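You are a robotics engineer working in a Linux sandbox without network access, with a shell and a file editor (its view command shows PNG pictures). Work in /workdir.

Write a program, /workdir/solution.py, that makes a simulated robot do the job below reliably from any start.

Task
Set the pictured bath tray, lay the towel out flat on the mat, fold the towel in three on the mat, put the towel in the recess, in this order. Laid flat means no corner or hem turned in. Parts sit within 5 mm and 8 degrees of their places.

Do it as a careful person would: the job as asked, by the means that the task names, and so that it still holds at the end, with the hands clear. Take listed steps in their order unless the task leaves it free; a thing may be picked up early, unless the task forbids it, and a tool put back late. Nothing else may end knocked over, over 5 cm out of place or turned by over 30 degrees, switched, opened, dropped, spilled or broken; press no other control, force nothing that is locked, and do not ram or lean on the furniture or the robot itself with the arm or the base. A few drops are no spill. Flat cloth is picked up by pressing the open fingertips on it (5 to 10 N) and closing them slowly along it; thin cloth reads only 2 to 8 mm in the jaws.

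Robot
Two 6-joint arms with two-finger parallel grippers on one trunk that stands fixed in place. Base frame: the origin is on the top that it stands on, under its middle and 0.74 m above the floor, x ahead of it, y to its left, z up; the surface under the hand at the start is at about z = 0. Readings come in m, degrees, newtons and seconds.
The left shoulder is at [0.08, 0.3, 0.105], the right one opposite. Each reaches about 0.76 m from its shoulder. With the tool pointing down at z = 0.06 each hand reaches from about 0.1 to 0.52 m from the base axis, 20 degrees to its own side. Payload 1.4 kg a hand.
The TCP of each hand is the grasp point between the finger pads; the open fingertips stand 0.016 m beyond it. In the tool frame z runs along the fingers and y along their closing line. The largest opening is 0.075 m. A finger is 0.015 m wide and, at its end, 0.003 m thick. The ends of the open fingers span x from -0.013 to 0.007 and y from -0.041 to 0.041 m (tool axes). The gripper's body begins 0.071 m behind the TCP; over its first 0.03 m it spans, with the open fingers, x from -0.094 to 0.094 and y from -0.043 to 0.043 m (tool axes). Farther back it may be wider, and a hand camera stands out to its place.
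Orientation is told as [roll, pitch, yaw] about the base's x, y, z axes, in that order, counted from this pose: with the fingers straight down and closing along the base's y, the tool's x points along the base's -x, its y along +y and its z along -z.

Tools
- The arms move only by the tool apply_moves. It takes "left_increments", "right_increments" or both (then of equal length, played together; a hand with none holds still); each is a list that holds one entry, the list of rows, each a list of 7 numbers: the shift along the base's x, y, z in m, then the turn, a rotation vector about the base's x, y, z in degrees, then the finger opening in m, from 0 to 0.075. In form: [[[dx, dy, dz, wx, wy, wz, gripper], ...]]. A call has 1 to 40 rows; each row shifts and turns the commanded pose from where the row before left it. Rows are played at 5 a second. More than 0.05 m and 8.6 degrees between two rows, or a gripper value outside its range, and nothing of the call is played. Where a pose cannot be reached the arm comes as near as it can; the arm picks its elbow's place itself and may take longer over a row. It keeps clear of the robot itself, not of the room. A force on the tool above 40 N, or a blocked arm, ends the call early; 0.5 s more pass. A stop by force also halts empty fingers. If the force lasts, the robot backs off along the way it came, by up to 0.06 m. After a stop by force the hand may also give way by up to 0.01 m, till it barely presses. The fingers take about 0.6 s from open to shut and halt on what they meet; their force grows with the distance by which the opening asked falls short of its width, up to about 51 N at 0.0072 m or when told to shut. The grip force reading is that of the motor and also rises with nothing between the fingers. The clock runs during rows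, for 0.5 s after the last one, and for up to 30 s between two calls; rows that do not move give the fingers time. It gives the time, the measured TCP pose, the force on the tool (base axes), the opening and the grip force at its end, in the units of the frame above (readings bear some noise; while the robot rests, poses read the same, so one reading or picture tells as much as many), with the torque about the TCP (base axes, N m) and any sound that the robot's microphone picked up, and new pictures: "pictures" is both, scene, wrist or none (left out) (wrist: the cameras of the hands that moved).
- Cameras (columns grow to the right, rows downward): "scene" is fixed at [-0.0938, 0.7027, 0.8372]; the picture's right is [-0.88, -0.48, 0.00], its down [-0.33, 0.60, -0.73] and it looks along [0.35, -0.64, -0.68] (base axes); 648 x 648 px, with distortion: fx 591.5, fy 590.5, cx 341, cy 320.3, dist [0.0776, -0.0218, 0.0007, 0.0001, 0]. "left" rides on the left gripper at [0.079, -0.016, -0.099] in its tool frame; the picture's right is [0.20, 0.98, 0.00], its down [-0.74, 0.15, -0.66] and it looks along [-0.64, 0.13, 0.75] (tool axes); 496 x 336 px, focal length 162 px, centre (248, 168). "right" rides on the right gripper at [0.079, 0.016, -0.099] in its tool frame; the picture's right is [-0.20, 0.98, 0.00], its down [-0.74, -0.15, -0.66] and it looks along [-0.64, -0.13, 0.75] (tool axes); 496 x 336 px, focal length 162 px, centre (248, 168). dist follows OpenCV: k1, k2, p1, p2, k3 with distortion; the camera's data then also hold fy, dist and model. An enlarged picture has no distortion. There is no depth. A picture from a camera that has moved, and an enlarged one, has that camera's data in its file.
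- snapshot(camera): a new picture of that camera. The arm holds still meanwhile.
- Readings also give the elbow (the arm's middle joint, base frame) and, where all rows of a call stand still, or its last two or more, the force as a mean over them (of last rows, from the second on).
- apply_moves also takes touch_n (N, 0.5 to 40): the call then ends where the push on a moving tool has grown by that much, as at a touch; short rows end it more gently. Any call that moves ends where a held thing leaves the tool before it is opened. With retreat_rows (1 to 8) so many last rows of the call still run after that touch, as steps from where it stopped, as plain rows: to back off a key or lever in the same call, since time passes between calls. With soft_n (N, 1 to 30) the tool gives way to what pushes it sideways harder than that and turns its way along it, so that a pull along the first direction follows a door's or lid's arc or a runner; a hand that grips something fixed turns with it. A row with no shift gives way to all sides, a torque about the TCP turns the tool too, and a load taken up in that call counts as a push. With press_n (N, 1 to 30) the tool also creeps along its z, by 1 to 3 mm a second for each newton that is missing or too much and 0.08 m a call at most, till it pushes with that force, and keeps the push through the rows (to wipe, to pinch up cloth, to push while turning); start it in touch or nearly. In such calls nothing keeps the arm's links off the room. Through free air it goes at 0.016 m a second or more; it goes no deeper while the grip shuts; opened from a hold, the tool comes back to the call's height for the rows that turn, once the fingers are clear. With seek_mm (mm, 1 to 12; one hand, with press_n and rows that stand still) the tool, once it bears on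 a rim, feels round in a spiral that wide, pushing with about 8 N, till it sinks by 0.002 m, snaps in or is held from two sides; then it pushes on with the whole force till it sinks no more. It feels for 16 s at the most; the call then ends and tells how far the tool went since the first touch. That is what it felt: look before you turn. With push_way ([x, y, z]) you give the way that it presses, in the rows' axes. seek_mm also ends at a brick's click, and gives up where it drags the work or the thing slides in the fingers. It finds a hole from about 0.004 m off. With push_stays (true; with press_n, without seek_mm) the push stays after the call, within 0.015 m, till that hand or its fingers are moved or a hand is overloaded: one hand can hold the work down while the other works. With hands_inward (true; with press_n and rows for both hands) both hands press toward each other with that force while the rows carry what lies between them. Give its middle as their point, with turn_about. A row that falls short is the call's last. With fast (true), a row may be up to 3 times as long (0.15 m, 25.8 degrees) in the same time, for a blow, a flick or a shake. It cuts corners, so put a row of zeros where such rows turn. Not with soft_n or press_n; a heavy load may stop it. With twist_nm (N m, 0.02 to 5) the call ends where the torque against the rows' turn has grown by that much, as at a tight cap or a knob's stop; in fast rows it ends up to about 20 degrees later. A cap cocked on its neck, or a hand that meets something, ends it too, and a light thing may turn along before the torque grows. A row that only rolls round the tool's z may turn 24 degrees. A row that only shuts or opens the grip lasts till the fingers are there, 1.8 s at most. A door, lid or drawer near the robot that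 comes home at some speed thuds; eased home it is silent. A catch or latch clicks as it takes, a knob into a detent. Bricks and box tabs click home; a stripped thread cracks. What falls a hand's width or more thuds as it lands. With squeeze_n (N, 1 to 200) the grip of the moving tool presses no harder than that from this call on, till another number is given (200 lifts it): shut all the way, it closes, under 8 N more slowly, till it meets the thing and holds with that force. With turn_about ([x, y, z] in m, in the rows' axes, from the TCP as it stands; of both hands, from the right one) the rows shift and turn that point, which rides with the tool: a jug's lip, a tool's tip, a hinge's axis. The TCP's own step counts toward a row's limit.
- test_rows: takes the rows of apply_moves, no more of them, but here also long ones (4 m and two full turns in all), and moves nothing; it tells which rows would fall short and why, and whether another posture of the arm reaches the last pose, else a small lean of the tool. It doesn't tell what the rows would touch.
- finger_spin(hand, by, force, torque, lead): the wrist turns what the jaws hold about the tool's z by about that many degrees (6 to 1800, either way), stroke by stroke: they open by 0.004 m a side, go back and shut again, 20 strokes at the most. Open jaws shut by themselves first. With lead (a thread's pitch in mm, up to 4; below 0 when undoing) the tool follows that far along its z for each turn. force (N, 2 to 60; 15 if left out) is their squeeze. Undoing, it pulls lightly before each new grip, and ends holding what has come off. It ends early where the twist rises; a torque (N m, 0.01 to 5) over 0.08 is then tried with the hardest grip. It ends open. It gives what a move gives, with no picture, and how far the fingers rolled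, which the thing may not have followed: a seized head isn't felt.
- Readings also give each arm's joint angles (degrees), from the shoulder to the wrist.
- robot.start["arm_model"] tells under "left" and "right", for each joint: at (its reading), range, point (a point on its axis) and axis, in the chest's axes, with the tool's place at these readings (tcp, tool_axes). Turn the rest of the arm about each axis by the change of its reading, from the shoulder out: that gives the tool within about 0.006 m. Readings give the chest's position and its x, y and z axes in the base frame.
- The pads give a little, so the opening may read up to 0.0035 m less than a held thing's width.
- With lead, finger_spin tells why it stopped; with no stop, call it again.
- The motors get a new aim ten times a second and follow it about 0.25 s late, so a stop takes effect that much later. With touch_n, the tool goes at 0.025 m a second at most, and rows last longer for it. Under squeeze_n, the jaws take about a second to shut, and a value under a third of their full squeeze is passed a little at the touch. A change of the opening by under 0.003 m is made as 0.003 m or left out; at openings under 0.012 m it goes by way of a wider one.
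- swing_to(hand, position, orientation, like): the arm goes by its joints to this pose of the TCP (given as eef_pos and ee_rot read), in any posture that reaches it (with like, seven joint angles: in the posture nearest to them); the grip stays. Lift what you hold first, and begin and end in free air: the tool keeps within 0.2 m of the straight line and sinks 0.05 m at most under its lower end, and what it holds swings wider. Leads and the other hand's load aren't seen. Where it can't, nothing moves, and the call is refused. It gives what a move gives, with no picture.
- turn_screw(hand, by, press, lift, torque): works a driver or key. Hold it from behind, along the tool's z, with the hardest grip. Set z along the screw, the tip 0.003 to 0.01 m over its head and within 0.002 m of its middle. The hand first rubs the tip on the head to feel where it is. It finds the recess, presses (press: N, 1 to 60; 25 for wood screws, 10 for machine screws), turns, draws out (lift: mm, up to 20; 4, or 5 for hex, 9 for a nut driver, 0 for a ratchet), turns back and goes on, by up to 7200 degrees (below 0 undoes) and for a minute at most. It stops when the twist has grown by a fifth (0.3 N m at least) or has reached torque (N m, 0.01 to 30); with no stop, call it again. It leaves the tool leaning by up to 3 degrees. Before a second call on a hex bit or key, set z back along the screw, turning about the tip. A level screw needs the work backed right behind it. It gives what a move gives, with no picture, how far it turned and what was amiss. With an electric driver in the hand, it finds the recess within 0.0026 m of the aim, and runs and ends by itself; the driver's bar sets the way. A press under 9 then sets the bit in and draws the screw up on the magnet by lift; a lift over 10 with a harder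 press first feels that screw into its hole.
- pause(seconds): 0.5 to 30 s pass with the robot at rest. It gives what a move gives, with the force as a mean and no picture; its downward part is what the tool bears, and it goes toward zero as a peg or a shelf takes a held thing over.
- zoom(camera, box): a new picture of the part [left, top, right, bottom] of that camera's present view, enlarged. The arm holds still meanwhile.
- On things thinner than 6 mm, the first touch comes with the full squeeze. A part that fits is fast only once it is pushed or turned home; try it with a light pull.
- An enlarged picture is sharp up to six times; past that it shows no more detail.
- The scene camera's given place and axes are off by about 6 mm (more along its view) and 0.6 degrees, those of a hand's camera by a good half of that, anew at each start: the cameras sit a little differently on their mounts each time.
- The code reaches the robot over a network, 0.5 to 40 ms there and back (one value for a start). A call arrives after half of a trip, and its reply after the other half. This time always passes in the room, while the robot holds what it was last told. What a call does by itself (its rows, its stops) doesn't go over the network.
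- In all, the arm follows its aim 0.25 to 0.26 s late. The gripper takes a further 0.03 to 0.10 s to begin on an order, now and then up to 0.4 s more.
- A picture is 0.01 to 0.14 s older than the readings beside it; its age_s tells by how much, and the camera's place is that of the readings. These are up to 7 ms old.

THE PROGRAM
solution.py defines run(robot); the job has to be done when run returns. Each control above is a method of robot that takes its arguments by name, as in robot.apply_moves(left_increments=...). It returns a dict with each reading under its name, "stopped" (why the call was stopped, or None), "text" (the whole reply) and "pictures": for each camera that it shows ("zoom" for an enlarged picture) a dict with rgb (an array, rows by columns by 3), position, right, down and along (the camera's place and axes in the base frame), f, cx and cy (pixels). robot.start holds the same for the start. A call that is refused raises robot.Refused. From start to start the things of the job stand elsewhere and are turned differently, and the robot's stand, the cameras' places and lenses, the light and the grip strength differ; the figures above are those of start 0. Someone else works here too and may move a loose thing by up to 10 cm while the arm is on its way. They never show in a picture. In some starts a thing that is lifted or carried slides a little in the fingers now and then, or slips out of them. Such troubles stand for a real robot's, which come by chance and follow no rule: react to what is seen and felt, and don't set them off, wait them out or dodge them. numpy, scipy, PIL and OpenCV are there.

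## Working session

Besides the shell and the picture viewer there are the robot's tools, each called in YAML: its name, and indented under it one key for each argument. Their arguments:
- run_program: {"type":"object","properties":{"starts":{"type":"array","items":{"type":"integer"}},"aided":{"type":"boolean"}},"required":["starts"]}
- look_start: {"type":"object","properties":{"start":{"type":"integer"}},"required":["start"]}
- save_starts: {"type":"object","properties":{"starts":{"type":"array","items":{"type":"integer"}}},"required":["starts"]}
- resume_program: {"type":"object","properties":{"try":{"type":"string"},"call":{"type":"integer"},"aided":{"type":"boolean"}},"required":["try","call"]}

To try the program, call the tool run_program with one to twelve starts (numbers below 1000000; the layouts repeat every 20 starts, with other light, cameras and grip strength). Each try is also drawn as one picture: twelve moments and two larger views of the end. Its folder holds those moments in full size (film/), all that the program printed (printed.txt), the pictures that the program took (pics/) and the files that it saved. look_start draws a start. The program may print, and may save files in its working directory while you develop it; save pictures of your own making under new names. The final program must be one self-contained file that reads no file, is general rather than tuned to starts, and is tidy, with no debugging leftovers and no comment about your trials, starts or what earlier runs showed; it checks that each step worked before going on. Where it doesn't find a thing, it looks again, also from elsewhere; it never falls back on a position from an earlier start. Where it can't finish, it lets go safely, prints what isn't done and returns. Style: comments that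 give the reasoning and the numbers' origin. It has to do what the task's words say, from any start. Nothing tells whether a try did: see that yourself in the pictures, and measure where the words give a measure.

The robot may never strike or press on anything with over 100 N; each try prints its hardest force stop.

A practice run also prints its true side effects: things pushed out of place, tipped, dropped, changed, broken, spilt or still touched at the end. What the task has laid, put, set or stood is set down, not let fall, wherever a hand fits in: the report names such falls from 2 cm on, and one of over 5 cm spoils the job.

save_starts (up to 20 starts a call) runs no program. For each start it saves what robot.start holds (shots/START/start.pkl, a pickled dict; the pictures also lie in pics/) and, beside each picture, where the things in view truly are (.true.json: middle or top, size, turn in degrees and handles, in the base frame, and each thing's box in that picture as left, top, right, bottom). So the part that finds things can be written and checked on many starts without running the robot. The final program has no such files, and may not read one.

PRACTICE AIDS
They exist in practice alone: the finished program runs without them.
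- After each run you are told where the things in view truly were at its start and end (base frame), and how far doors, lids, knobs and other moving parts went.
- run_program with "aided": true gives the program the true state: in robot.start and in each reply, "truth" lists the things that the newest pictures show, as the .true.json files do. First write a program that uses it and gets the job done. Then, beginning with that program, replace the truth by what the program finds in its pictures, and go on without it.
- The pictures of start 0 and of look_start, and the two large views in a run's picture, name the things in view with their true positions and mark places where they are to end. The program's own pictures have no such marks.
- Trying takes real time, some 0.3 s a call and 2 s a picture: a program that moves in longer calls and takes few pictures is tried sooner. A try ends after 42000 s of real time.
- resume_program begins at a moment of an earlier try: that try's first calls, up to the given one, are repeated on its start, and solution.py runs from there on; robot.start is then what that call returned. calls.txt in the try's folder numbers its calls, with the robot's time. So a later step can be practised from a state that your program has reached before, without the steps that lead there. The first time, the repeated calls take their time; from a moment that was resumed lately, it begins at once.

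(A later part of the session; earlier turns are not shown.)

```bash
cd /workdir; ls; wc -l src/*.py; ls dev | tr '\n' ' '; ls runs 2>/dev/null | tail -5
```

```text
dev
pics
runs
shots
solution.py
src
src_021
src_022
start0
v
   354 src/a_geometry.py
   525 src/b_vision.py
   500 src/c_motion.py
   356 src/d_things.py
   493 src/e_tray.py
   752 src/f_towel.py
    54 src/g_main.py
  3034 total
a1.py a2.py a3.py build.py c0.txt cache.py cache2.py cache3.py cache4.py core0.py core1.py drops022_0.pkl drops022_1.pkl dry.py e1.py e10.py e2.py e3.py e4.py e5.py e6.py e7.py e8.py e9.py e_tray_old.py ed1.py ed2.py ed3.py ed4.py ed5.py ed6.py f_towel_011.txt fake.py fakecloth.py fakeitems.py grip.pkl guard.pkl guards.pkl kin0.py lag.pkl last022_0.pkl last022_1.pkl lib.py lids0.pkl lids1.pkl model.py mont.py o0 o1 oracle022.pkl outl011.pkl p1.py postures.pkl reach.py rec.py sc.py sc2.py sc3.py src_012 src_013 stock.pkl t1.py t10.py t100.py t101.py t102.py t11.py t12.py t13.py t14.py t15.py t16.py t17.py t18.py t19.py t2.py t20.py t21.py t22.py t23.py t24.py t25.py t26.py t27.py t28.py t29.py t3.py t30.py t31.py t32.py t33.py t34.py t35.py t36.py t37.py t38.py t39.py t4.py t40.py t41.py t42.py t43.py t44.py t45.py t46.py t47.py t48.py t49.py t5.py t50.py t51.py t52.py t53.py t54.py t55.py t56.py t57.py t58.py t59.py t6.py t60.py t61.py t62.py t63.py t64.py t65.py t66.py t67.py t68.py t69.py t7.py t70.py t71.py t72.py t73.py t74.py t75.py t8.py t80.py t81.py t82.py t83.py t84.py t85.py t86.py t87.py t88.py t89.py t9.py t90.py t91.py t92.py t93.py t94.py t95.py t96.py t97.py t98.py t99.py tcal.py tq.pkl trace0.py trk.pkl trk0.py trk1.py vis0.py 022_start47
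022_start48
022_start49
022_start50
022_start51
```

```bash
cd /workdir; cat src/a_geometry.py src/g_main.py
```

```text
import collections
import contextlib
import copy
import functools
import heapq
import itertools
import math
import re

import cv2
import numpy as np
from scipy import ndimage
from scipy.interpolate import make_interp_spline
from scipy.optimize import differential_evolution
from scipy.spatial.distance import cdist
from scipy.spatial.transform import Rotation

# Lengths are in metres and angles in radians unless a name or comment says degrees.
# A pose is a 4x4 matrix in the base frame.
DEG = math.pi / 180
UP = np.array([0.0, 0.0, 1.0])
FULL_OPEN = 0.075
PINCH = 0.034  # the opening from which the fingers gather a ridge of cloth
AJAR = 0.014  # nearly shut fingers hide least from the camera; below 0.012 they move slowly
TIP = 0.016  # the fingertips stand this far beyond the TCP


class Trouble(Exception):
    """A step could not be done; the text says which."""


class CutShort(Trouble):
    """The robot could not follow a move to its end, though nothing was in the way."""


class OutOfReach(Trouble):
    """The hand has no way to take a part as it lies."""


def excused():
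    """For steps of a recovery, which has to go on whether or not they work."""
    return contextlib.suppress(Trouble)


# ---------------------------------------------------------------- geometry

def rot(vector):
    return cv2.Rodrigues(np.asarray(vector, float))[0]


def rotvec(matrix):
    return Rotation.from_matrix(matrix).as_rotvec()


def pose(place, axes=None):
    result = np.eye(4)
    result[:3, 3] = place
    if axes is not None:
        result[:3, :3] = axes
    return result


def flat_pose(x, y, yaw, z=0.0):
    return pose([x, y, z], rot(yaw * UP))


def apply(frame, points):
    return np.asarray(points, float) @ frame[:3, :3].T + frame[:3, 3]


def inverse(frame):
    return pose(-frame[:3, :3].T @ frame[:3, 3], frame[:3, :3].T)


def nudged(frame, step):
    """The pose shifted by step[:3] and turned about its own origin by step[3:] (base axes)."""
    return pose(frame[:3, 3] + step[:3], rot(step[3:]) @ frame[:3, :3])


def shifted(frame, shift):
    return pose(frame[:3, 3] + shift, frame[:3, :3])


def between(start, end, share):
    turn = rotvec(end[:3, :3] @ start[:3, :3].T)
    return nudged(start, share * np.r_[end[:3, 3] - start[:3, 3], turn])


def norm(vector):
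    return float(np.linalg.norm(vector))


def unit(vector):
    return np.asarray(vector, float) / max(norm(vector), 1e-12)


def heading(vector):
    return math.atan2(vector[1], vector[0])


def level(angle):
    return np.array([math.cos(angle), math.sin(angle), 0.0])


def wrap(angle, period=2 * math.pi):
    return (angle + period / 2) % period - period / 2


def tool_axes(yaw, tilt=0.0, toward=None):
    """Fingers down, turned by yaw, then leant by tilt so that they point toward a heading."""
    toward = yaw if toward is None else toward
    return rot(tilt * level(toward - 90 * DEG)) @ rot(yaw * UP) @ np.diag([-1.0, 1.0, -1.0])


def box_corners(xs, ys, zs):
    return np.array(list(itertools.product(xs, ys, zs)), float)


def solid_distance(gaps):
    """Signed distance to a solid from the gaps to its pairs of faces (last axis)."""
    return np.linalg.norm(np.maximum(gaps, 0), axis=-1) + np.minimum(gaps.max(axis=-1), 0)


def hand_solids(width):
    """Convex parts of the hand in the tool frame: two wedge fingers and the body.

    Tip and body sizes are from the robot's description, the wedges from its pictures."""
    wedge = np.vstack([box_corners((-0.008, 0.007), (0, 0.003), (TIP,)),
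                       box_corners((-0.085, 0.007), (0, 0.022), (-0.062, -0.075))])
    fingers = [(wedge + [0, width / 2, 0]) * [1, side, 1] for side in (-1, 1)]
    return fingers + [box_corners((-0.09, -0.003), (-0.043, 0.043), (-0.064, -0.1))]


# Points about 1 cm apart on these solids: on a finger whose inner face is y = 0, and on the body.
FINGER_SKIN = np.array([(x, y, TIP - 0.078 * share) for share in np.linspace(0, 1, 9)
                        for x in np.linspace(-0.008 - 0.077 * share, 0.007, 2 + round(7 * share))
                        for y in (0, 0.003 + 0.019 * share)])
BODY_SKIN = box_corners(np.linspace(-0.09, -0.003, 7), np.linspace(-0.043, 0.043, 7), (-0.064, -0.095))


def fingers_skin(width):
    finger = FINGER_SKIN + [0, width / 2, 0]
    return np.vstack([finger, finger * [1, -1, 1]])


def as_balls(points):
    return np.column_stack([points, np.zeros(len(points))])


def ball_gaps(balls, others):
    return cdist(balls[:, :3], others[:, :3]) - others[:, 3] - balls[:, 3:]


# ---------------------------------------------------------------- the arm

class Arm:
    """One arm: base yaw, three pitches, wrist yaw and roll.

    Joint vectors are motor angles. `error` holds what the calibration has learnt of how the
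    real arm differs from them, so `hand` and `solve` deal in true poses."""

    # With these motor angles the upper arm stands upright and the tool points along +x.
    STRAIGHT = np.radians([0, 0, 90, 0, 90, 0])
    AXES = np.array([[0, 0, 1], [0, 1, 0], [0, 1, 0], [0, 1, 0], [0, 0, 1], [1, 0, 0]], float)
    # One sigma of the unknowns: joint zeros (the description's 2 to 6 degrees), sag per N m
    # of four joints, the camera's seat (shift, turn) and the arm's foot (shift, lean).
    ERROR_SIGMA = np.r_[[2.5 * DEG] * 6, np.radians([0.3, 0.3, 1.0, 1.0]),
                        [0.0035] * 3, [0.4 * DEG] * 3, [0.0015] * 3, [0.2 * DEG] * 2]

    def __init__(self, name, start):
        self.name = name
        model = start["arm_model"][name]
        self.used = [i for i, axis in enumerate(model["axis"]) if any(axis)]
        self.limits = np.radians(model["range"])[self.used]
        frame, points, axes = pose(start["chest position"]), [], []
        for i, angle in zip(self.used, self.STRAIGHT):
            axis, point = unit(model["axis"][i]), np.array(model["point"][i])
            points.append(apply(frame, point))
            axes.append(frame[:3, :3] @ axis)
            turn = rot(axis * (angle - model["at"][i] * DEG))
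            frame = frame @ pose(point - turn @ point, turn)
        self.signs = np.sign(np.sum(np.array(axes) * self.AXES, axis=1))
        points[4] = points[5] = np.array([points[4][0], points[0][1], points[5][2]])  # where both axes cross
        self.foot = points[0]
        self.base = np.array([[*self.foot[:2], z, 0.052] for z in (0.03, 0.1)])  # as balls
        self.plate = np.array([[self.foot[0], self.foot[1] + y, z, 0.035]
                               for y in np.linspace(-0.08, 0.08, 7) for z in (0.015, 0.048)])
        self.links = np.diff(points + [apply(frame, model["tcp"])], axis=0) * [1, 0, 1]
        self.error = np.zeros(len(self.ERROR_SIGMA))
        self.margin = 0.0  # extra room from the robot's own parts, once its guard has stopped the arm
        # Friction stops each joint about this far short of its command.
        self.lag = np.radians([0.28, 0.68, 0.83, 0.5, 0.38, 0.6])
        self.read(start)
        self.command = self.q.copy()
        self.grip = min(self.width, FULL_OPEN)
        self.mount = inverse(self.chain(self.q)[0]) @ camera_pose(start["pictures"][name])

    def read(self, reply):
        axes = Rotation.from_euler("xyz", reply[self.name + "_ee_rot"], degrees=True).as_matrix()
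        self.read_pose(pose(reply[self.name + "_eef_pos"], axes @ tool_axes(0)),
                       np.radians(reply[self.name + "_joint angles"])[self.used])
        self.width = reply[self.name + "_gripper_width"]

    def read_pose(self, tool, rough):
        """Poses are read ten times finer than the joints, so the angles are taken from them."""
        fine = self.unchain(tool)
        self.q = fine if fine is not None and np.abs(fine - rough).max() < 2 * DEG else rough

    def chain(self, q):
        """Tool pose, joint points and joint axes of a perfect arm."""
        axes, place, points, hinges = np.eye(3), self.foot, [], []
        for axis, link, sign, angle in zip(self.AXES, self.links, self.signs, q - self.STRAIGHT):
            points.append(place)
            hinges.append(sign * axes @ axis)
            axes = axes @ rot(axis * sign * angle)
            place = place + axes @ link
        tool = axes @ np.array([[0, 0, 1.0], [0, 1, 0], [-1, 0, 0]])
        return pose(place, tool), np.array(points), np.array(hinges)

    def unchain(self, tool):
        """The inverse of `chain` with the elbow up, or None."""
        wrist = apply(tool, [self.links[5][2], 0, -self.links[5][0]]) - self.foot
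        swing = heading(wrist)
        along, across, up = rot(-swing * UP) @ tool[:3, 2]
        pitch, yaw = math.atan2(-up, along), math.asin(np.clip(across, -1, 1))
        r = math.hypot(*wrist[:2]) - self.links[0][0] - self.links[3][0] * math.cos(pitch)
        z = wrist[2] - self.links[0][2] + self.links[3][0] * math.sin(pitch)
        upper, fore = norm(self.links[1]), norm(self.links[2])
        cosine = (r * r + z * z - upper * upper - fore * fore) / (2 * upper * fore)
        if abs(cosine) > 1:
            return None
        bend = math.acos(cosine)
        shoulder = math.atan2(r, z) - math.atan2(fore * math.sin(bend), upper + fore * cosine)
        elbow = bend - math.atan2(self.links[2][0], self.links[2][2])
        closing = (rot(swing * UP) @ rot([0, pitch, 0]) @ rot(yaw * UP)).T @ tool[:3, 1]
        angles = [swing, shoulder, elbow, wrap(pitch - shoulder - elbow), yaw,
                  math.atan2(closing[2], closing[1])]
        return self.STRAIGHT + self.signs * angles

    def load(self, q):
        """Rough gravity torque (N m) on the three pitches and the wrist yaw; sag grows with it."""
        _, shoulder, elbow, wrist, yaw, _ = (q - self.STRAIGHT) * self.signs
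        pitch = shoulder + elbow + wrist
        hand = 1.5 * math.cos(pitch) * math.cos(yaw)
        fore = hand + 5.0 * math.cos(shoulder + elbow - 0.24)
        return np.array([fore + 8.3 * math.sin(shoulder), fore, hand,
                         -self.signs[4] * math.sin(pitch) * math.sin(yaw)])

    def slip(self, q):
        """True joint angles less the motors' angles."""
        return self.error[:6] + np.r_[0, self.error[6:10] * self.load(q), 0]

    def stand(self):
        """Shift and lean of the whole arm about its foot."""
        lean = rot(np.r_[self.error[19:21], 0])
        return pose(self.foot + self.error[16:19] - lean @ self.foot, lean)

    def hand(self, q=None):
        q = self.q if q is None else q
        return self.stand() @ self.chain(q + self.slip(q))[0]

    def camera(self, q=None):
        return self.hand(q) @ nudged(self.mount, self.error[10:16])

    def camera_slopes(self, q):
        """How the camera shifts and turns with each entry of `error`."""
        tool, points, hinges = self.chain(q + self.slip(q))
        eye = apply(tool, self.mount[:3, 3])
        joints = np.vstack([np.cross(hinges, eye - points).T, hinges.T])
        lean = np.vstack([np.cross(np.eye(3)[:2], eye - self.foot).T, np.eye(3)[:, :2]])
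        return np.hstack([joints, joints[:, 1:5] * self.load(q), np.kron(np.eye(2), tool[:3, :3]),
                          np.eye(6)[:, :3], lean])

    def solve(self, tool, margin=2.5 * DEG):
        """Motor angles that put the real hand at this pose, or None."""
        true = self.unchain(inverse(self.stand()) @ tool)
        if true is None:
            return None
        q = true - self.slip(true - self.slip(true))
        # A nearly straight elbow (14 degrees) makes the joints race, so it counts as a limit.
        inside = (q > self.limits[:, 0] + margin).all() and (q < self.limits[:, 1] - margin).all()
        return q if inside and q[2] > 28 * DEG else None

    def bearing(self, place):
        return heading(np.asarray(place[:2]) - self.foot[:2])

    def links_as_balls(self, q):
        """Balls (x, y, z, radius) round the camera with its stalk, the motors and the links."""
        tool, joints, hinges = self.chain(q + self.slip(q))
        eye = self.mount[:3, 3]
        local = [[*(eye + [0.003, 0, -0.004]), 0.019], [*(eye * [0.65, 1, 1.08]), 0.012],
                 [*(eye * [0.3, 1, 1.08]), 0.012], [-0.044, 0, -0.125, 0.04]]
        balls = [[*apply(tool, ball[:3]), ball[3]] for ball in local]
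        balls += [[*joints[4], 0.04], [*(joints[4] + 0.06 * self.signs[4] * hinges[4]), 0.037]]
        for a, b in zip(joints[1:3], joints[2:4]):
            balls += [[*(a + share * (b - a)), 0.048] for share in (0.25, 0.5, 0.75, 1)]
        return np.array(balls)

    def own_gap(self, q, width):
        """How far the hand is from being stopped at its own foot or upper arm by the robot's guard.

        The guard goes by the motors' angles. These balls fit what `test_rows` tells of it to about 8 mm."""
        tool, (foot, shoulder, elbow, *_), _ = self.chain(q)
        hand = np.vstack([as_balls(apply(tool, np.vstack([fingers_skin(width), BODY_SKIN]))),
                          [*apply(tool, self.mount[:3, 3] + [0.005, 0, -0.053]), 0.016],
                          [*apply(tool, [-0.044, 0, -0.125]), 0.055]])
        own = [[*(foot + (shoulder - foot) * [1.45, 1.45, 0.9]), 0.039]]
        own += [[*(shoulder + share * (elbow - shoulder)), 0.053] for share in np.linspace(0.2, 1, 9)]
        return ball_gaps(hand, np.vstack([self.plate, own])).min() - 0.003 - self.margin

    def leeway(self, q):
        """How far the joints are from where the arm's errors would bring them to their ends.

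        A nearly straight elbow magnifies these errors, so it gets much more room."""
        return min((np.minimum(q - self.limits[:, 0], self.limits[:, 1] - q) - 5 * DEG).min(), (q[2] - 42 * DEG) / 3)

    def bulk(self, q):
        """The whole arm as a few balls."""
        hand = apply(self.hand(q), [[-0.005, 0, -0.01], [-0.045, 0, -0.075]])
        return np.vstack([np.column_stack([hand, [0.045, 0.068]]), self.links_as_balls(q)])

    def aims(self, path):
        """Commands for a path of postures: each joint is sent past its aim by its friction's lag."""
        place, commands = self.q, [self.command]
        for q in path:
            moves = abs(q - place) > 0.06 * DEG
            commands.append(np.where(moves, q + self.lag * np.sign(q - place), commands[-1]))
            place = np.where(moves, q, place)
        return commands

    def anchor(self, before, commands):
        """Infer the standing command from where the joints came to rest, as it cannot be read.

        A joint that was last sent one way lags on that side; without known commands (after
        a stop or a press) its own movement tells the side."""
        if commands is None:
            side = np.where(abs(self.q - before) > 0.15 * DEG, np.sign(self.q - before), 0)
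        else:
            side = np.zeros(6)
            for step in np.diff(commands, axis=0):
                side = np.where(step != 0, np.sign(step), side)
        self.command = self.q + np.where(side != 0, side * self.lag, np.clip(self.command - before, -self.lag, self.lag))

    def rows(self, commands, grips):
        tools = [self.chain(q)[0] for q in commands]
        return [[*(b[:3, 3] - a[:3, 3]), *(rotvec(b[:3, :3] @ a[:3, :3].T) / DEG), grip]
                for a, b, grip in zip(tools, tools[1:], grips)]


def camera_pose(picture):
    u, _, v = np.linalg.svd(np.array([picture["right"], picture["down"], picture["along"]]).T)
    return pose(picture["position"], u @ v)




# ---------------------------------------------------------------- the job

def attempt(step, *arguments, tries=1):
    """Run a step, again if it fails, and tell whether it was done. A useless picture can also break a fit."""
    for _ in range(tries):
        try:
            step(*arguments)
            return True
        except (Trouble, ValueError, cv2.error) as trouble:
            print(f"Trouble: {trouble}.")
            note('FAILED', traceback.format_exc() if not isinstance(trouble, Trouble) else trouble)
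    return False


def calibrate_over(rig, arm, frame, x_range, y_range):
    """Calibrate an arm over a patch of tray or mat, with the other one out of the way."""
    rig.travel(rig.other(arm), np.radians(REST[rig.other(arm).name]))
    calibrate(rig, arm, apply(frame, table_grid(x_range, y_range, 0.09).reshape(-1, 3)))


def set_tray(setter):
    """Put the parts in, in the card's order, till a look over the tray shows them all in place."""
    for _ in range(3):
        attempt(setter.review)
        missing = setter.missing()
        if not missing:
            return
        for thing in missing:
            if not attempt(setter.put, thing):
                setter.free_hand()


def run(robot):
    rig = Rig(robot)
    if not attempt(find_workplace, rig, tries=2):
        print("Not done: anything, as tray and mat were not found.")
        return
    setter, handler = TraySetter(rig), TowelHandler(rig)
    attempt(calibrate_over, rig, setter.arm, rig.survey.tray, (-0.14, 0.15), (-0.09, 0.1), tries=2)
    set_tray(setter)
    note('TRAY DONE', setter.placed)
    attempt(calibrate_over, rig, rig.other(setter.arm), rig.survey.mat, (-0.18, 0.19), (-0.25, 0), tries=2)
    towel_done = attempt(handler.work)
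    handler.let_go()
    note('TOWEL DONE', towel_done)
    attempt(rig.travel, rig.left, np.radians(REST["left"]))
    set_tray(setter)  # the hands have passed close by the parts since
    for arm in rig.arms:
        attempt(rig.travel, arm, np.radians(REST[arm.name]))
    undone = [f"the {thing.name} is not in its place" for thing in setter.missing()]
    undone += [] if towel_done else ["the towel does not lie folded in the recess"]
    print("Not done: " + "; ".join(undone) + "." if undone else "The tray is set and the folded towel lies in its recess.")
```

```bash
cd /workdir; cat src/e_tray.py
```

```text
# ---------------------------------------------------------------- setting the tray

SURE = 0.85  # a score of `Thing.confirm` that the right thing nearly always passes
# Newtons. 12 is many times any part's weight, and gentle enough for the card tub; the long dish
# needs more, or it swings between the fingertips.
SQUEEZE = collections.defaultdict(lambda: 12, dish=25)
DISH_WALL = 0.004
PARK = [0.33, 0.07]
# The height of each part's foot above that of what it sits in or on.
FLOOR = {"mouthwash": 0.008, "lotion": 0.008, "bath oil": 0.008, "tub": 0.012,
         "lid": 0.066, "dish": 0.017, "soap": 0.0115}
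RESTS_ON = {"lid": "tub", "soap": "dish"}
# How high above its foot each part is held: the tall ones at the TCP, the flat ones at the
# fingertips, which then stay above the table and above the rim of what receives them.
HOLD_HEIGHT = {"mouthwash": 0.052, "lotion": 0.052, "bath oil": 0.052, "tub": 0.046,
               "lid": 0.004, "dish": 0.009, "soap": 0.011}

# Where a part is to stand, the height of the rim round that place, what it rests on, and
# whether it may be turned any way about the vertical there.
Place = collections.namedtuple("Place", "frame rim support any_turn", defaults=[False])
# The hand's poses at a part and clear above it, and how wide the fingers stand in between.
Reach = collections.namedtuple("Reach", "cost tool hover opening width")


def holds(thing):
    """Ways to hold a part, grouped by what stays the same when it is turned into its place.

    Each is the tool's pose in the part's frame; the fingers lean only about their closing line.
    The groups' keys are the lean in degrees, the width held, and a cost for a less sure hold."""
    groups = {}
    for spin, tilt in itertools.product(range(0, 360, 12 if thing.round else 90), range(-175, 176, 7)):
        axes, lengthwise = tool_axes(spin * DEG, tilt * DEG), not thing.round and spin % 180 == 90
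        width, height = 2 * thing.half[0 if lengthwise else 1], HOLD_HEIGHT[thing.name]
        pad = [0, 0, 0] if isinstance(thing, Tall) else bearing_edge(tilt * DEG)
        spots = [(0.0, height, width, 0.5 * lengthwise)]
        if width > 0.06:  # the dish is too long for the jaws, but its end walls can be pinched
            spots = [(side * (thing.half[0] - DISH_WALL / 2), height, DISH_WALL, 2.0) for side in (-1, 1) if abs(tilt) <= 56]
        elif abs(tilt) > 56:  # for a part that has fallen over: the fingertips just past its middle
            pad, spots = [0, 0, TIP - 0.004], [(0.0, 0.4 * thing.height, width, 0.5 * lengthwise)]
            if isinstance(thing, Tall):  # or nearer an end, where a neighbour leaves more room
                spots += [(0.0, share * thing.height, width, cost) for share, cost in ((0.7, 0.4), (0.14, 0.6))]
        for middle, height, width, cost in spots:
            key = (tilt, width, cost, np.sign(middle * axes[0, 1]))
            groups.setdefault(key, []).append(pose([middle, 0, height] - axes @ pad, axes))
    return [(*key[:3], group) for key, group in groups.items()]


def from_above(tool):
    """Whether the fingers close within 30 degrees of level and lean by 60 degrees at most."""
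    return abs(tool[2, 1]) < 0.5 and tool[2, 2] < -0.5


def strain(arm, q):
    """A cost for postures near a joint's limit or with the wrist turned far."""
    margins = np.minimum(q - arm.limits[:, 0], arm.limits[:, 1] - q)
    margins[2] = q[2] - 28 * DEG
    return float(np.maximum(1 - margins / (15 * DEG), 0).sum() + abs(q[4] - 90 * DEG) / 3 + abs(q[5]) / 8)


def sits(thing, goal, frame):
    """Whether a part is in its place, with a little to spare on the task's 5 mm and 8 degrees."""
    off = inverse(goal) @ frame
    turn = 0.0 if thing.round else wrap(heading(off[:3, 0]), math.pi)
    return norm(off[:2, 3]) < 0.0045 and abs(off[2, 3]) < 0.004 and off[2, 2] > math.cos(6 * DEG) and abs(turn) < 7 * DEG


class TraySetter:
    """Finds the loose parts and puts each into its place with the arm on the tray's side."""

    def __init__(self, rig):
        self.rig, self.room = rig, rig.room
        self.arm = min(rig.arms, key=lambda arm: norm(arm.foot[:2] - rig.survey.tray[:2, 3]))
        self.parts = {thing.name: thing for thing in tray_parts()}
        self.placed, self.missed = [], []  # names of the parts that are in place, and of those that were moved
        self.held = self.grasp = self.width = None  # the part in the hand, its pose there, its width
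        self.tried = []  # the hand's axes at the earlier picks of the present part

    def seat(self, thing):
        """The place where a part belongs."""
        tray, floor = self.rig.survey.tray, FLOOR[thing.name]
        if thing.name in HOLE_X:
            return Place(tray @ pose([HOLE_X[thing.name], ROW_Y, floor]), TRAY_TOP, "tray")
        if thing.name == "dish":
            return Place(tray @ flat_pose(POCKET_X, ROW_Y, 90 * DEG, floor), TRAY_TOP, "tray")
        base = self.parts[RESTS_ON[thing.name]]
        if base.name not in self.placed:
            raise Trouble(f"the {thing.name} has no {base.name} to go on")
        x, y, _ = base.middle
        z = FLOOR[base.name]
        return Place(flat_pose(x, y, heading(base.frame[:3, 0]), z + floor), z + base.height, base.name)

    def free_spot(self, thing):
        """A spot on the table with room round it, at a distance at which the hand can lean far both ways."""
        spots = self.spots(wide=False)[::7]
        spots = spots[abs(np.linalg.norm(spots - self.arm.foot, axis=1) - PARK[0]) < PARK[1]]

        def worth(spot):  # 8 cm of room are enough; beyond that, near the tray is better
            room = self.room.clearance(as_balls([spot + 0.01 * UP]), ("table", thing.name))
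            return min(room, 0.08) - 0.05 * norm(spot - self.rig.survey.tray[:3, 3])

        return max(spots, key=worth)

    def parking(self, thing, spot, tilt=0.0, turn=None):
        """The place at which a part rests on this spot with a tilt, and a turn against the arm's bearing."""
        frame = flat_pose(*spot[:2], self.arm.bearing(spot) + (turn or 0.0)) @ pose([0, 0, 0], rot([tilt, 0, 0]))
        frame = frame @ pose(-thing.height / 2 * UP)
        frame[2, 3] -= thing.corners(frame)[:, 2].min()
        return Place(frame, frame[2, 3], "table", turn is None and (tilt > 0 or not thing.round))

    # -- finding

    def spots(self, wide):
        """Where loose parts may be: beside the tray, or else anywhere within the arm's reach."""
        tray, arm = self.rig.survey.tray, self.arm
        spots = apply(tray, table_grid((-0.36, 0.36), (-0.6, 0.3) if wide else (-0.42, -0.13), 0.006).reshape(-1, 3))
        local, from_foot = apply(inverse(tray), spots), spots[:, :2] - arm.foot[:2]
        on_tray = (abs(local[:, :2]) < TRAY_HALF).all(axis=1)
        in_recess = (abs(local[:, :2] - [0, RECESS_Y]) < RECESS_HALF).all(axis=1)
        spots[:, 2] = np.select([in_recess, on_tray], [RECESS_FLOOR, TRAY_TOP])
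        on_foot_plate = (abs(from_foot) < [0.06, 0.115]).all(axis=1)
        return spots[~on_foot_plate & (np.linalg.norm(from_foot, axis=1) < 0.72) & (card_clearance(spots, tray) > 0.01)]

    def take_stock(self, wanted):
        """Find the parts that are still loose, from new sides and farther round till `wanted` is sure."""
        loose = [name for name in ("lid", "mouthwash", "bath oil", "tub", "lotion", "soap", "dish")
                 if name not in self.placed]  # the most distinct ones first
        views = []
        for count in range(1, 12):
            spots = self.spots(wide=count > 7)
            if wanted.frame is not None and count <= 7:  # it can't be far from where it last was
                around = self.spots(wide=True)
                around = around[np.linalg.norm(around[:, :2] - wanted.middle[:2], axis=1) < 0.16]
                spots = around if count > 4 else np.unique(np.vstack([spots, around]).round(6), axis=0)
            views.append(self.rig.look_at(self.arm, spots[::len(spots) // 70 + 1], 0.33, 70 * DEG, views[-3:]))
            if count < 3:
                continue
            found = {name: self.parts[name] for name in self.placed}
            for thing in (self.parts[name] for name in loose):
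                closely = thing is wanted and (thing.frame is not None or count > 4)
                frame, score = self.find(thing, views[-3:], spots, found.values(), closely)
                note('stock', count, thing.name, round(score, 2), frame is not None and err(self.rig, thing, frame))
                if score > SURE:
                    thing.frame, found[thing.name] = frame, thing
                elif thing is not wanted and thing.name in self.room.things and not self.gone(thing, views[-3:]):
                    found[thing.name] = thing
            self.room.things = found
            self.room.note_strangers(views[-3:], self.spots(wide=True))
            if len(found) == len(self.parts) or (wanted.name in found and count > 3):
                return
        raise Trouble(f"the {wanted.name} was not found")

    def find(self, thing, views, spots, others, closely):
        """A part's best pose and score: where it last was, else upright, else fallen over.

        From afar other things may look like it; `closely` tries the guesses on enlargements."""
        among_tall = [view.without([other.corners() for other in others if isinstance(other, Tall)]) for view in views]
        alone = [view.without([other.corners() for other in others]) for view in views]
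        for other in others:
            spots = spots[other.distance(spots + 0.025 * UP * closely) > 0.012]
        guesses = [] if thing.frame is None else [thing.confirm(thing.frame, alone)]
        last = guesses[0][1] if guesses else -math.inf
        if last < SURE + 0.4:
            guesses += [guess for guess in thing.search(alone, spots) if guess[1] > last + 0.3 * (last > SURE)]
        if ranked(guesses)[0][1] < SURE + 0.4 * closely:
            # It may lie on a flat part. The more poses are tried, the better some other thing fits, so these lose 0.25.
            frames = thing.tumbled(alone, spots) + (thing.tumbled(among_tall, spots) if closely else [])
            guesses += [(frame, score - 0.25) for frame, score in thing.sift_fallen(frames, among_tall)]
        if not closely:
            return ranked(guesses)[0]
        best = (None, -math.inf)
        for frame, score in ranked(guesses)[:4]:
            if score > 0.3 and best[1] < 1.3 and thing.match(frame, among_tall[-1:])[1] > 0.6:
                frame, score = thing.refind(frame, self.enlarge(views[-1], thing, frame, others))
                note('closely', thing.name, round(score, 2), err(self.rig, thing, frame))
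                best = ranked([best, (frame, score - 0.1)])[0]
        return best

    def gone(self, thing, views):
        """Whether a part is missing from a place that the pictures show well."""
        views = [view.without([other.corners() for other in self.room.things.values() if other is not thing])
                 for view in views if norm(thing.middle - view.eye) < 0.4]
        return thing.match(thing.frame, views)[1] > 0.8 and thing.climb([thing.frame], views, 0.004)[1] < 0.12

    def enlarge(self, view, thing, frame, others):
        """An enlargement of the last picture round a part at about this pose, with what stands before it masked."""
        close = self.rig.look_closer(self.arm, view, (thing.corners(frame)[::5, None] + 0.022 * BALL[::5]).reshape(-1, 3))
        distance = norm(apply(frame, thing.height / 2 * UP) - view.eye)
        return close.without([other.corners() for other in others
                              if other is not thing and norm(other.middle - view.eye) < distance - 0.03])

    def inspect(self, thing, frame):
        """A whole and an enlarged picture of a part at about this pose."""
        view = self.rig.look(self.arm, [thing.corners(frame)])
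        return view, self.enlarge(view, thing, frame, self.room.things.values())

    # -- planning

    def reach(self, thing, frame, hold, width, near, inserting):
        """The best straight way between a hover and a hold on a part at this pose, or None."""
        rig, arm, tool = self.rig, self.arm, frame @ hold
        if not inserting:  # the fingertips stay above the table
            tool = shifted(tool, max(0.002 - apply(tool, fingers_skin(width))[:, 2].min(), 0) * UP)
        elif arm.solve(shifted(tool, 0.035 * UP)) is None:
            return None
        # How much wider than the part the fingers open, and what that costs.
        slacks = ((0.016, 0), (0.009, 0.4)) if inserting else ((0.03, 0), (0.018, 0.4), (0.009, 1.2))
        near, there = (*near, thing.name), arm.solve(tool)
        if there is None or rig.gap(arm, there, width + slacks[-1][0], near=near) < 0.002:
            return None
        clearing = thing.corners(frame)[:, 2].max() + 0.02 - tips_of(tool)[2]
        # From 6 cm the camera sees the part well; a strained arm may not get that far back.
        ways = [(UP, 0.06, 0.0), (UP - tool[:3, 2], 0.06, 0.3), (-tool[:3, 2], 0.06, 0.3)][:1 if tool[2, 2] < -0.99 else 3]
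        best = None
        for back, rise, awkward in ways + [(UP, 0.035, 0.5)] * inserting:
            hover = shifted(tool, max(clearing, rise) * back / max(back[2], 0.3))
            way = [there] + [arm.solve(between(tool, hover, share)) for share in (0.35, 0.7, 1)]
            if any(q is None for q in way):
                continue
            # A part that is lifted straight up comes free of whatever it touches.
            load = [apply(inverse(hold), thing.skin)] if inserting or back is not UP else []
            for slack, penalty in slacks:
                opening = min(width + slack, FULL_OPEN)
                gap = min(rig.gap(arm, q, opening, load, near=near) for q in way)
                cost = (strain(arm, way[0]) + strain(arm, way[-1])) / 2 + 2 * abs(tool[2, 1]) + awkward
                cost += 2.5 * max(1 - gap / 0.018, 0) ** 2 + penalty
                if not inserting:  # a hold that has not worked is unlikely to work again
                    cost += 0.5 * sum(norm(axes - tool[:3, :3]) < 0.25 for axes in self.tried)
                if gap > 0.002 and (best is None or cost < best.cost):
                    best = Reach(cost, tool, hover, opening, width)
                if gap > 0.015:
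                    return best
        return best

    def best_reach(self, thing, options, width, near, inserting=False, limit=math.inf):
        """The cheapest reach below a limit among (pose of the part, hold) options; the least strained go first."""
        postures = [(self.arm.solve(frame @ hold, 4 * DEG), frame, hold)
                    for frame, hold in options if from_above(frame @ hold)]
        bounds = [(strain(self.arm, q) + 2 * abs((frame @ hold)[2, 1]), frame, hold) for q, frame, hold in postures if q is not None]
        best = None
        for least, frame, hold in sorted(bounds, key=lambda entry: entry[0]):
            reach = least <= limit and self.reach(thing, frame, hold, width, near, inserting)
< truncated lines 244-251 >
...f place.any_turn else 360)
                   for spin in range(0, 360, 12 if thing.round else 180)]
        return self.best_reach(thing, options, width, ("table", "tray", place.support), True, limit)

    def plan_picking(self, thing, place):
        """The best reach for the part among those that can also set it down at the place, or None."""
        inset = thing.corners()[:, 2].min() > 0.003 and not isinstance(thing, Tall)
        near = ("table", "tray", "tub", "dish") if inset else ("table",)
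        choices, least, best = [], math.inf, None
        for tilt, width, cost, group in holds(thing):
            # Upright fingers give the surest hold.
            leans = [abs(abs(tilt) * DEG - math.acos(np.clip(frame[2, 2], -1, 1))) for frame in (thing.frame, place.frame)]
            # A camera that sees lid or dish nearly edge-on cannot tell their distance well enough to fit them.
            edge_on = tilt > 30 and isinstance(thing, Drab) and place.support != "table"
            if max(leans) < 60 * DEG and not edge_on:
                choices.append((cost + sum(leans) / (90 * DEG), width, group))
        for cost, width, group in sorted(choices, key=lambda choice: choice[0]):
            picking = cost < least and self.best_reach(thing, [(thing.frame, hold) for hold in group], width, near, limit=least - cost)
            setting = picking and self.plan_setting(thing, group[0], width, place, least - cost - picking.cost)
            if setting:
                least, best = cost + picking.cost + setting.cost, picking
        return best

    def stopovers(self, thing, spot, place):
        """Ways to park a part on its present side from which it can be taken on to this place.

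        The hand leans most easily toward and away from the arm's foot, so those turns come first."""
        parked, turns = copy.copy(thing), range(0, 360 if thing.face == 90 * DEG else 30 if thing.round else 180, 30)
        for turn in sorted(np.radians(turns), key=lambda turn: round(abs(math.sin(turn - thing.face)), 3)):
            stop = self.parking(thing, spot, thing.face, turn)
            parked.frame = stop.frame
            if self.plan_picking(parked, place):
                yield stop

    def plan(self, thing):
        """Where a part goes next and the reach for it: its own place if one hold suits both ends, else the table.

        A fallen part is put down there leaning so little that it tips onto its next side."""
        if reach := self.plan_picking(thing, place := self.seat(thing)):
            return place, reach
        spot = self.free_spot(thing)
        if thing.face:  # on its side it stands only within 14 degrees, as the lid's weight is in its top
            tilt = math.atan2(thing.half[1], thing.height / 2) / 2 if thing.face == 90 * DEG else 96 * DEG
            if reach := self.plan_picking(thing, place := self.parking(thing, spot, tilt)):
                return place, reach
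        if self.plan_picking(thing, self.parking(thing, spot, thing.face)):
            for stop in self.stopovers(thing, spot, place):
                if reach := self.plan_picking(thing, stop):
                    return stop, reach
        raise OutOfReach(f"the {thing.name} is out of reach")

    # -- doing

    def holding(self):
        return self.held is not None and abs(self.arm.width - self.width) < min(0.006, 0.75 * self.width)

    def pick(self, thing):
        """Take a part, after a last look from above it. Returns the place at which it is to be set down."""
        rig, arm = self.rig, self.arm
        for looks_left in (2, 1, 0):
            place, reach = self.plan(thing)
            note('pick plan', thing.name, round(reach.cost, 1), 'tilt', round(math.asin(-reach.tool[2, 0]) / DEG), reach.opening, place.support, 'face', round(thing.face / DEG), 'to', round(math.acos(min(1, place.frame[2, 2])) / DEG))
            rig.travel(arm, arm.solve(reach.hover), reach.opening, rest=1)
            view, close = self.inspect(thing, thing.frame)
            frame, score = thing.refind(thing.frame, close)
            note('last look', view.fitted, round(score, 2), err(rig, thing, frame))
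            if score < 0.8 * SURE:
                raise Trouble(f"the {thing.name} is no longer where it was")
            for other in self.room.things.values():  # a part that has been moved may now be in the way
                if other.name not in (thing.name, *self.placed, *self.missed) and self.gone(other, [view]):
                    self.missed.append(other.name)
                    raise Trouble(f"the {other.name} is no longer where it was")
            if thing.round:  # its turn about its own axis means nothing
                frame = frame @ flat_pose(0, 0, -heading((inverse(thing.frame) @ frame)[:3, 0]))
            change, tipped = frame @ inverse(thing.frame), frame[:3, 2] @ thing.frame[:3, 2] < math.cos(7 * DEG)
            thing.frame, tool, hover = frame, change @ reach.tool, change @ reach.hover
            if not tipped and (norm(tool[:3, 3] - reach.tool[:3, 3]) < 0.012 or not looks_left):
                break
        else:
            raise Trouble(f"it is not clear how the {thing.name} lies")
        self.tried.append(reach.tool[:3, :3])
        # The picture tells where the hand truly is; the moves are made relative to that.
        local = arm.camera() @ inverse(view.frame)
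        aim, tool, hover = apply(inverse(frame), tool[:3, 3]), local @ tool, local @ hover
        rig.slide({arm: between(hover, tool, 0.25)})
        rig.slide({arm: tool}, step=0.018)
        rig.settle({arm: tool}, 0.0015)
        grasp = inverse(arm.hand()) @ local @ frame
        rig.set_grip({arm: 0.0}, rest=2, squeeze_n=SQUEEZE[thing.name])
        grasp[1, 3] -= apply(grasp, aim)[1]  # the fingers centre what they grip
        self.held, self.grasp, self.width = thing, grasp, reach.width
        del self.room.things[thing.name]
        note('gripped', arm.width, reach.width, err(rig, thing, thing.frame))
        if not self.holding():
            self.let_go(reach.opening, hover)
            raise Trouble(f"the fingers missed the {thing.name}")
        rig.slide({arm: between(tool, hover, min(1.0, 0.04 / (hover[2, 3] - tool[2, 3])))}, step=0.02)
        return place

    def let_go(self, opening, hover):
        self.held = None
        self.rig.set_grip({self.arm: opening}, rest=1)
        self.rig.slide({self.arm: hover}, step=0.022)

    def track(self):
        """Refit the held part's pose in the hand. Returns what turns a true pose into one for the arm's model."""
        arm, thing = self.arm, self.held
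        if not self.holding():
            raise Trouble(f"the {thing.name} has slipped out of the fingers")
        view, close = self.inspect(thing, arm.hand() @ self.grasp)
        local = arm.camera() @ inverse(view.frame)
        hand = inverse(local) @ arm.hand()
        expected = hand @ self.grasp
        frame, share = thing.refind_held(expected, close, hand)
        note('held', view.fitted, round(share, 2), 'at', (frame[:3, 3] * 1000).round(1), 'moved', ((frame - expected)[:3, 3] * 1000).round(1), err(self.rig, thing, frame))
        thing.frame = frame if share > 0.3 else expected
        self.grasp = inverse(hand) @ thing.frame
        return local

    def carry_over(self, place):
        """Bring the held part above the place. Returns the reach, and the pose that the part is to get."""
        rig, arm, thing = self.rig, self.arm, self.held
        reach = self.plan_setting(thing, inverse(self.grasp), self.width, place)
        if reach is None:
            raise Trouble(f"the {thing.name} cannot be brought to its place as it is held")
        goal = arm.solve(shifted(reach.tool, (place.rim - place.frame[2, 3] + 0.016) * UP))
        load = apply(self.grasp, thing.skin)
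        if self.room.clearance(as_balls(apply(arm.hand(), load))) < 0.006:  # it would drag along what it is in
            rig.sweep({arm: [shifted(arm.hand(), 0.03 * UP)]}, step=0.015)
        rig.carry(arm, goal, load)
        return reach, reach.tool @ self.grasp

    def set_down(self, place):
        """Lower the held part into its place, looking at it between the moves, and let go."""
        rig, arm, thing = self.rig, self.arm, self.held
        depth = place.rim - place.frame[2, 3]
        probe = min(depth, 0.007)  # shallow enough not to tip a part that lands on the rim
        # A miss is first put down to the arm's drift on the way down. After that the aim is
        # moved, first along the line of sight, where pictures are least sure.
        nudges = [np.array(nudge) * 0.002 for nudge in ((0, 0), (0, 0), (1, 0), (-1, 0), (0, 1), (0, -1), (2, 0), (-2, 0))]
        reach, local, aimed, drift = None, self.track(), 0, np.zeros(3)
        for _ in range(30):
            if reach is None or norm((goal @ inverse(self.grasp) - reach.tool)[:3]) > 0.2:  # it has turned in the hand
                reach, goal = self.carry_over(place)
                local, aimed = self.track(), 0
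                continue
            sight = unit((goal[:3, 3] - arm.camera()[:3, 3]) * [1, 1, 0])
            aim, grasp = shifted(goal, nudges[0] @ [sight, np.cross(UP, sight)]), self.grasp
            tool = local @ shifted(aim, -drift) @ inverse(grasp)
            over = shifted(tool, (depth + 0.003) * UP)
            if norm((arm.hand() - over)[:3, 3]) > 0.003 and aimed < 3:
                rig.slide({arm: over}, step=0.01)
                rig.settle({arm: over}, 0.0012)
                local, aimed = self.track(), aimed + 1
                continue
            rig.slide({arm: shifted(tool, (depth - probe) * UP)}, step=0.005, rest=1)
            local = self.track()
            note('probe', ((thing.frame[:3, 3] - goal[:3, 3]) * 1000).round(1), round((arm.hand() - tool)[2, 3] * 1000, 1), depth - probe, 'drift', (drift * 1000).round(1), LOG[-3][2].get('right_ft_force'))
            if thing.frame[2, 3] < place.rim - probe + 0.004 and thing.frame[:3, 2] @ goal[:3, 2] > math.cos(7 * DEG):
                rig.slide({arm: shifted(arm.hand(), (goal[2, 3] - thing.frame[2, 3] - 0.001) * UP)}, step=0.005, rest=1)
                note('down', round((arm.hand() - tool)[2, 3] * 1000, 1), LOG[-1][2].get('right_ft_force'))
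                thing.frame = inverse(local) @ arm.hand() @ self.grasp
                return self.let_go(reach.opening, shifted(arm.hand(), (reach.hover - reach.tool)[:3, 3]))
            drift = np.clip(drift + 0.8 * (inverse(local) @ arm.hand() @ grasp - aim)[:3, 3] * [1, 1, 0], -0.004, 0.004)
            rig.slide({arm: shifted(arm.hand(), 0.016 * UP)}, step=0.01)
            local, aimed, nudges = self.track(), 0, nudges[1:]
            if not nudges:
                break
        raise Trouble(f"the {thing.name} does not go into its place")

    def check(self, thing, goal):
        """Measure where a part has come to rest, from more sides before it counts as misplaced or lost."""
        rig, views, closes = self.rig, [], []
        self.room.things[thing.name] = thing
        for count in range(3):
            if count:
                rig.travel(self.arm, rig.lookout(self.arm, thing.corners()[::9], 0.16, 50 * DEG, views), AJAR, rest=1)
            view, close = self.inspect(thing, goal)
            views, closes = views + [view], closes + [close]
            frame, score = thing.refind_set(goal, closes)
            note('CHECK', thing.name, count, view.fitted, round(score, 2), ((frame[:3, 3] - goal[:3, 3]) * 1000).round(1), err(self.rig, thing, frame), TRUTH.get(NAMES[thing.name], {}).get('centre'))
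            if score > 0.7 * SURE and sits(thing, goal, frame):
                break
        if score <= 0.7 * SURE:
            raise Trouble(f"the {thing.name} is not where it was set down")
        thing.frame = frame

    def free_hand(self):
        """After trouble: set down whatever is still held, as low as it can go, and raise the hand."""
        rig, arm, thing = self.rig, self.arm, self.held
        if self.holding():
            with excused():
                return self.set_down(self.parking(thing, self.free_spot(thing)))
        if thing:  # if it has slipped out, it is looked for below the hand first
            skin = apply(arm.hand() @ self.grasp, thing.skin)
            drop = next(z for z in np.arange(0, 1, 0.002) if self.room.clearance(as_balls(skin - z * UP)) < 0.001)
            thing.frame = shifted(arm.hand() @ self.grasp, -drop * UP)
            if self.holding():
                with excused():
                    rig.sweep({arm: [shifted(arm.hand(), -drop * UP)]}, step=0.01)
        opening = max(arm.grip, min(self.width + 0.016, FULL_OPEN)) if thing else arm.grip
        self.held = None
        with excused():
            rig.set_grip({arm: opening}, rest=1)
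            rig.sweep({arm: [shifted(arm.hand(), max(0.13 - arm.hand()[2, 3], 0.01) * UP)]}, step=0.022)

    def put(self, thing):
        """Put a part into its place, starting over from a new look whenever something goes wrong."""
        self.tried = []
        for attempts_left in range(8, -1, -1):
            seat = self.seat(thing)
            if looked := thing.name not in self.room.things:
                self.take_stock(thing)
            if sits(thing, seat.frame, thing.frame):
                return self.placed.append(thing.name)
            if attempts_left == 0:
                raise Trouble(f"the {thing.name} could not be put in its place")
            try:
                place = self.pick(thing)
                self.set_down(place)
                if place.frame[2, 2] > 0.999:  # else it tips or rolls, and has to be found anew
                    self.check(thing, thing.frame if place.support == "table" else place.frame)
            except Trouble as trouble:
                if looked and isinstance(trouble, OutOfReach):  # there may be more room once the others are in
                    raise
                print(f"Trying again: {trouble}.")
                note('TROUBLE', trouble)
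                self.room.things.pop(thing.name, None)
                self.free_hand()

    def missing(self):
        return [thing for thing in self.parts.values() if thing.name not in self.placed]

    def review(self):
        """Look along the parts that were put in, and strike off those that are no longer there."""
        things, views = [self.parts[name] for name in self.placed], []
        for _ in range(3 if things else 0):
            views.append(self.rig.look_at(self.arm, np.array([thing.middle for thing in things]), 0.2, 50 * DEG, views))
        for thing in reversed(things):  # a part that still bears its lid or soap is there too, if half hidden
            if not any(RESTS_ON.get(name) == thing.name for name in self.placed) and self.gone(thing, views):
                note('GONE', thing.name)
                self.placed.remove(thing.name)
                del self.room.things[thing.name]
```

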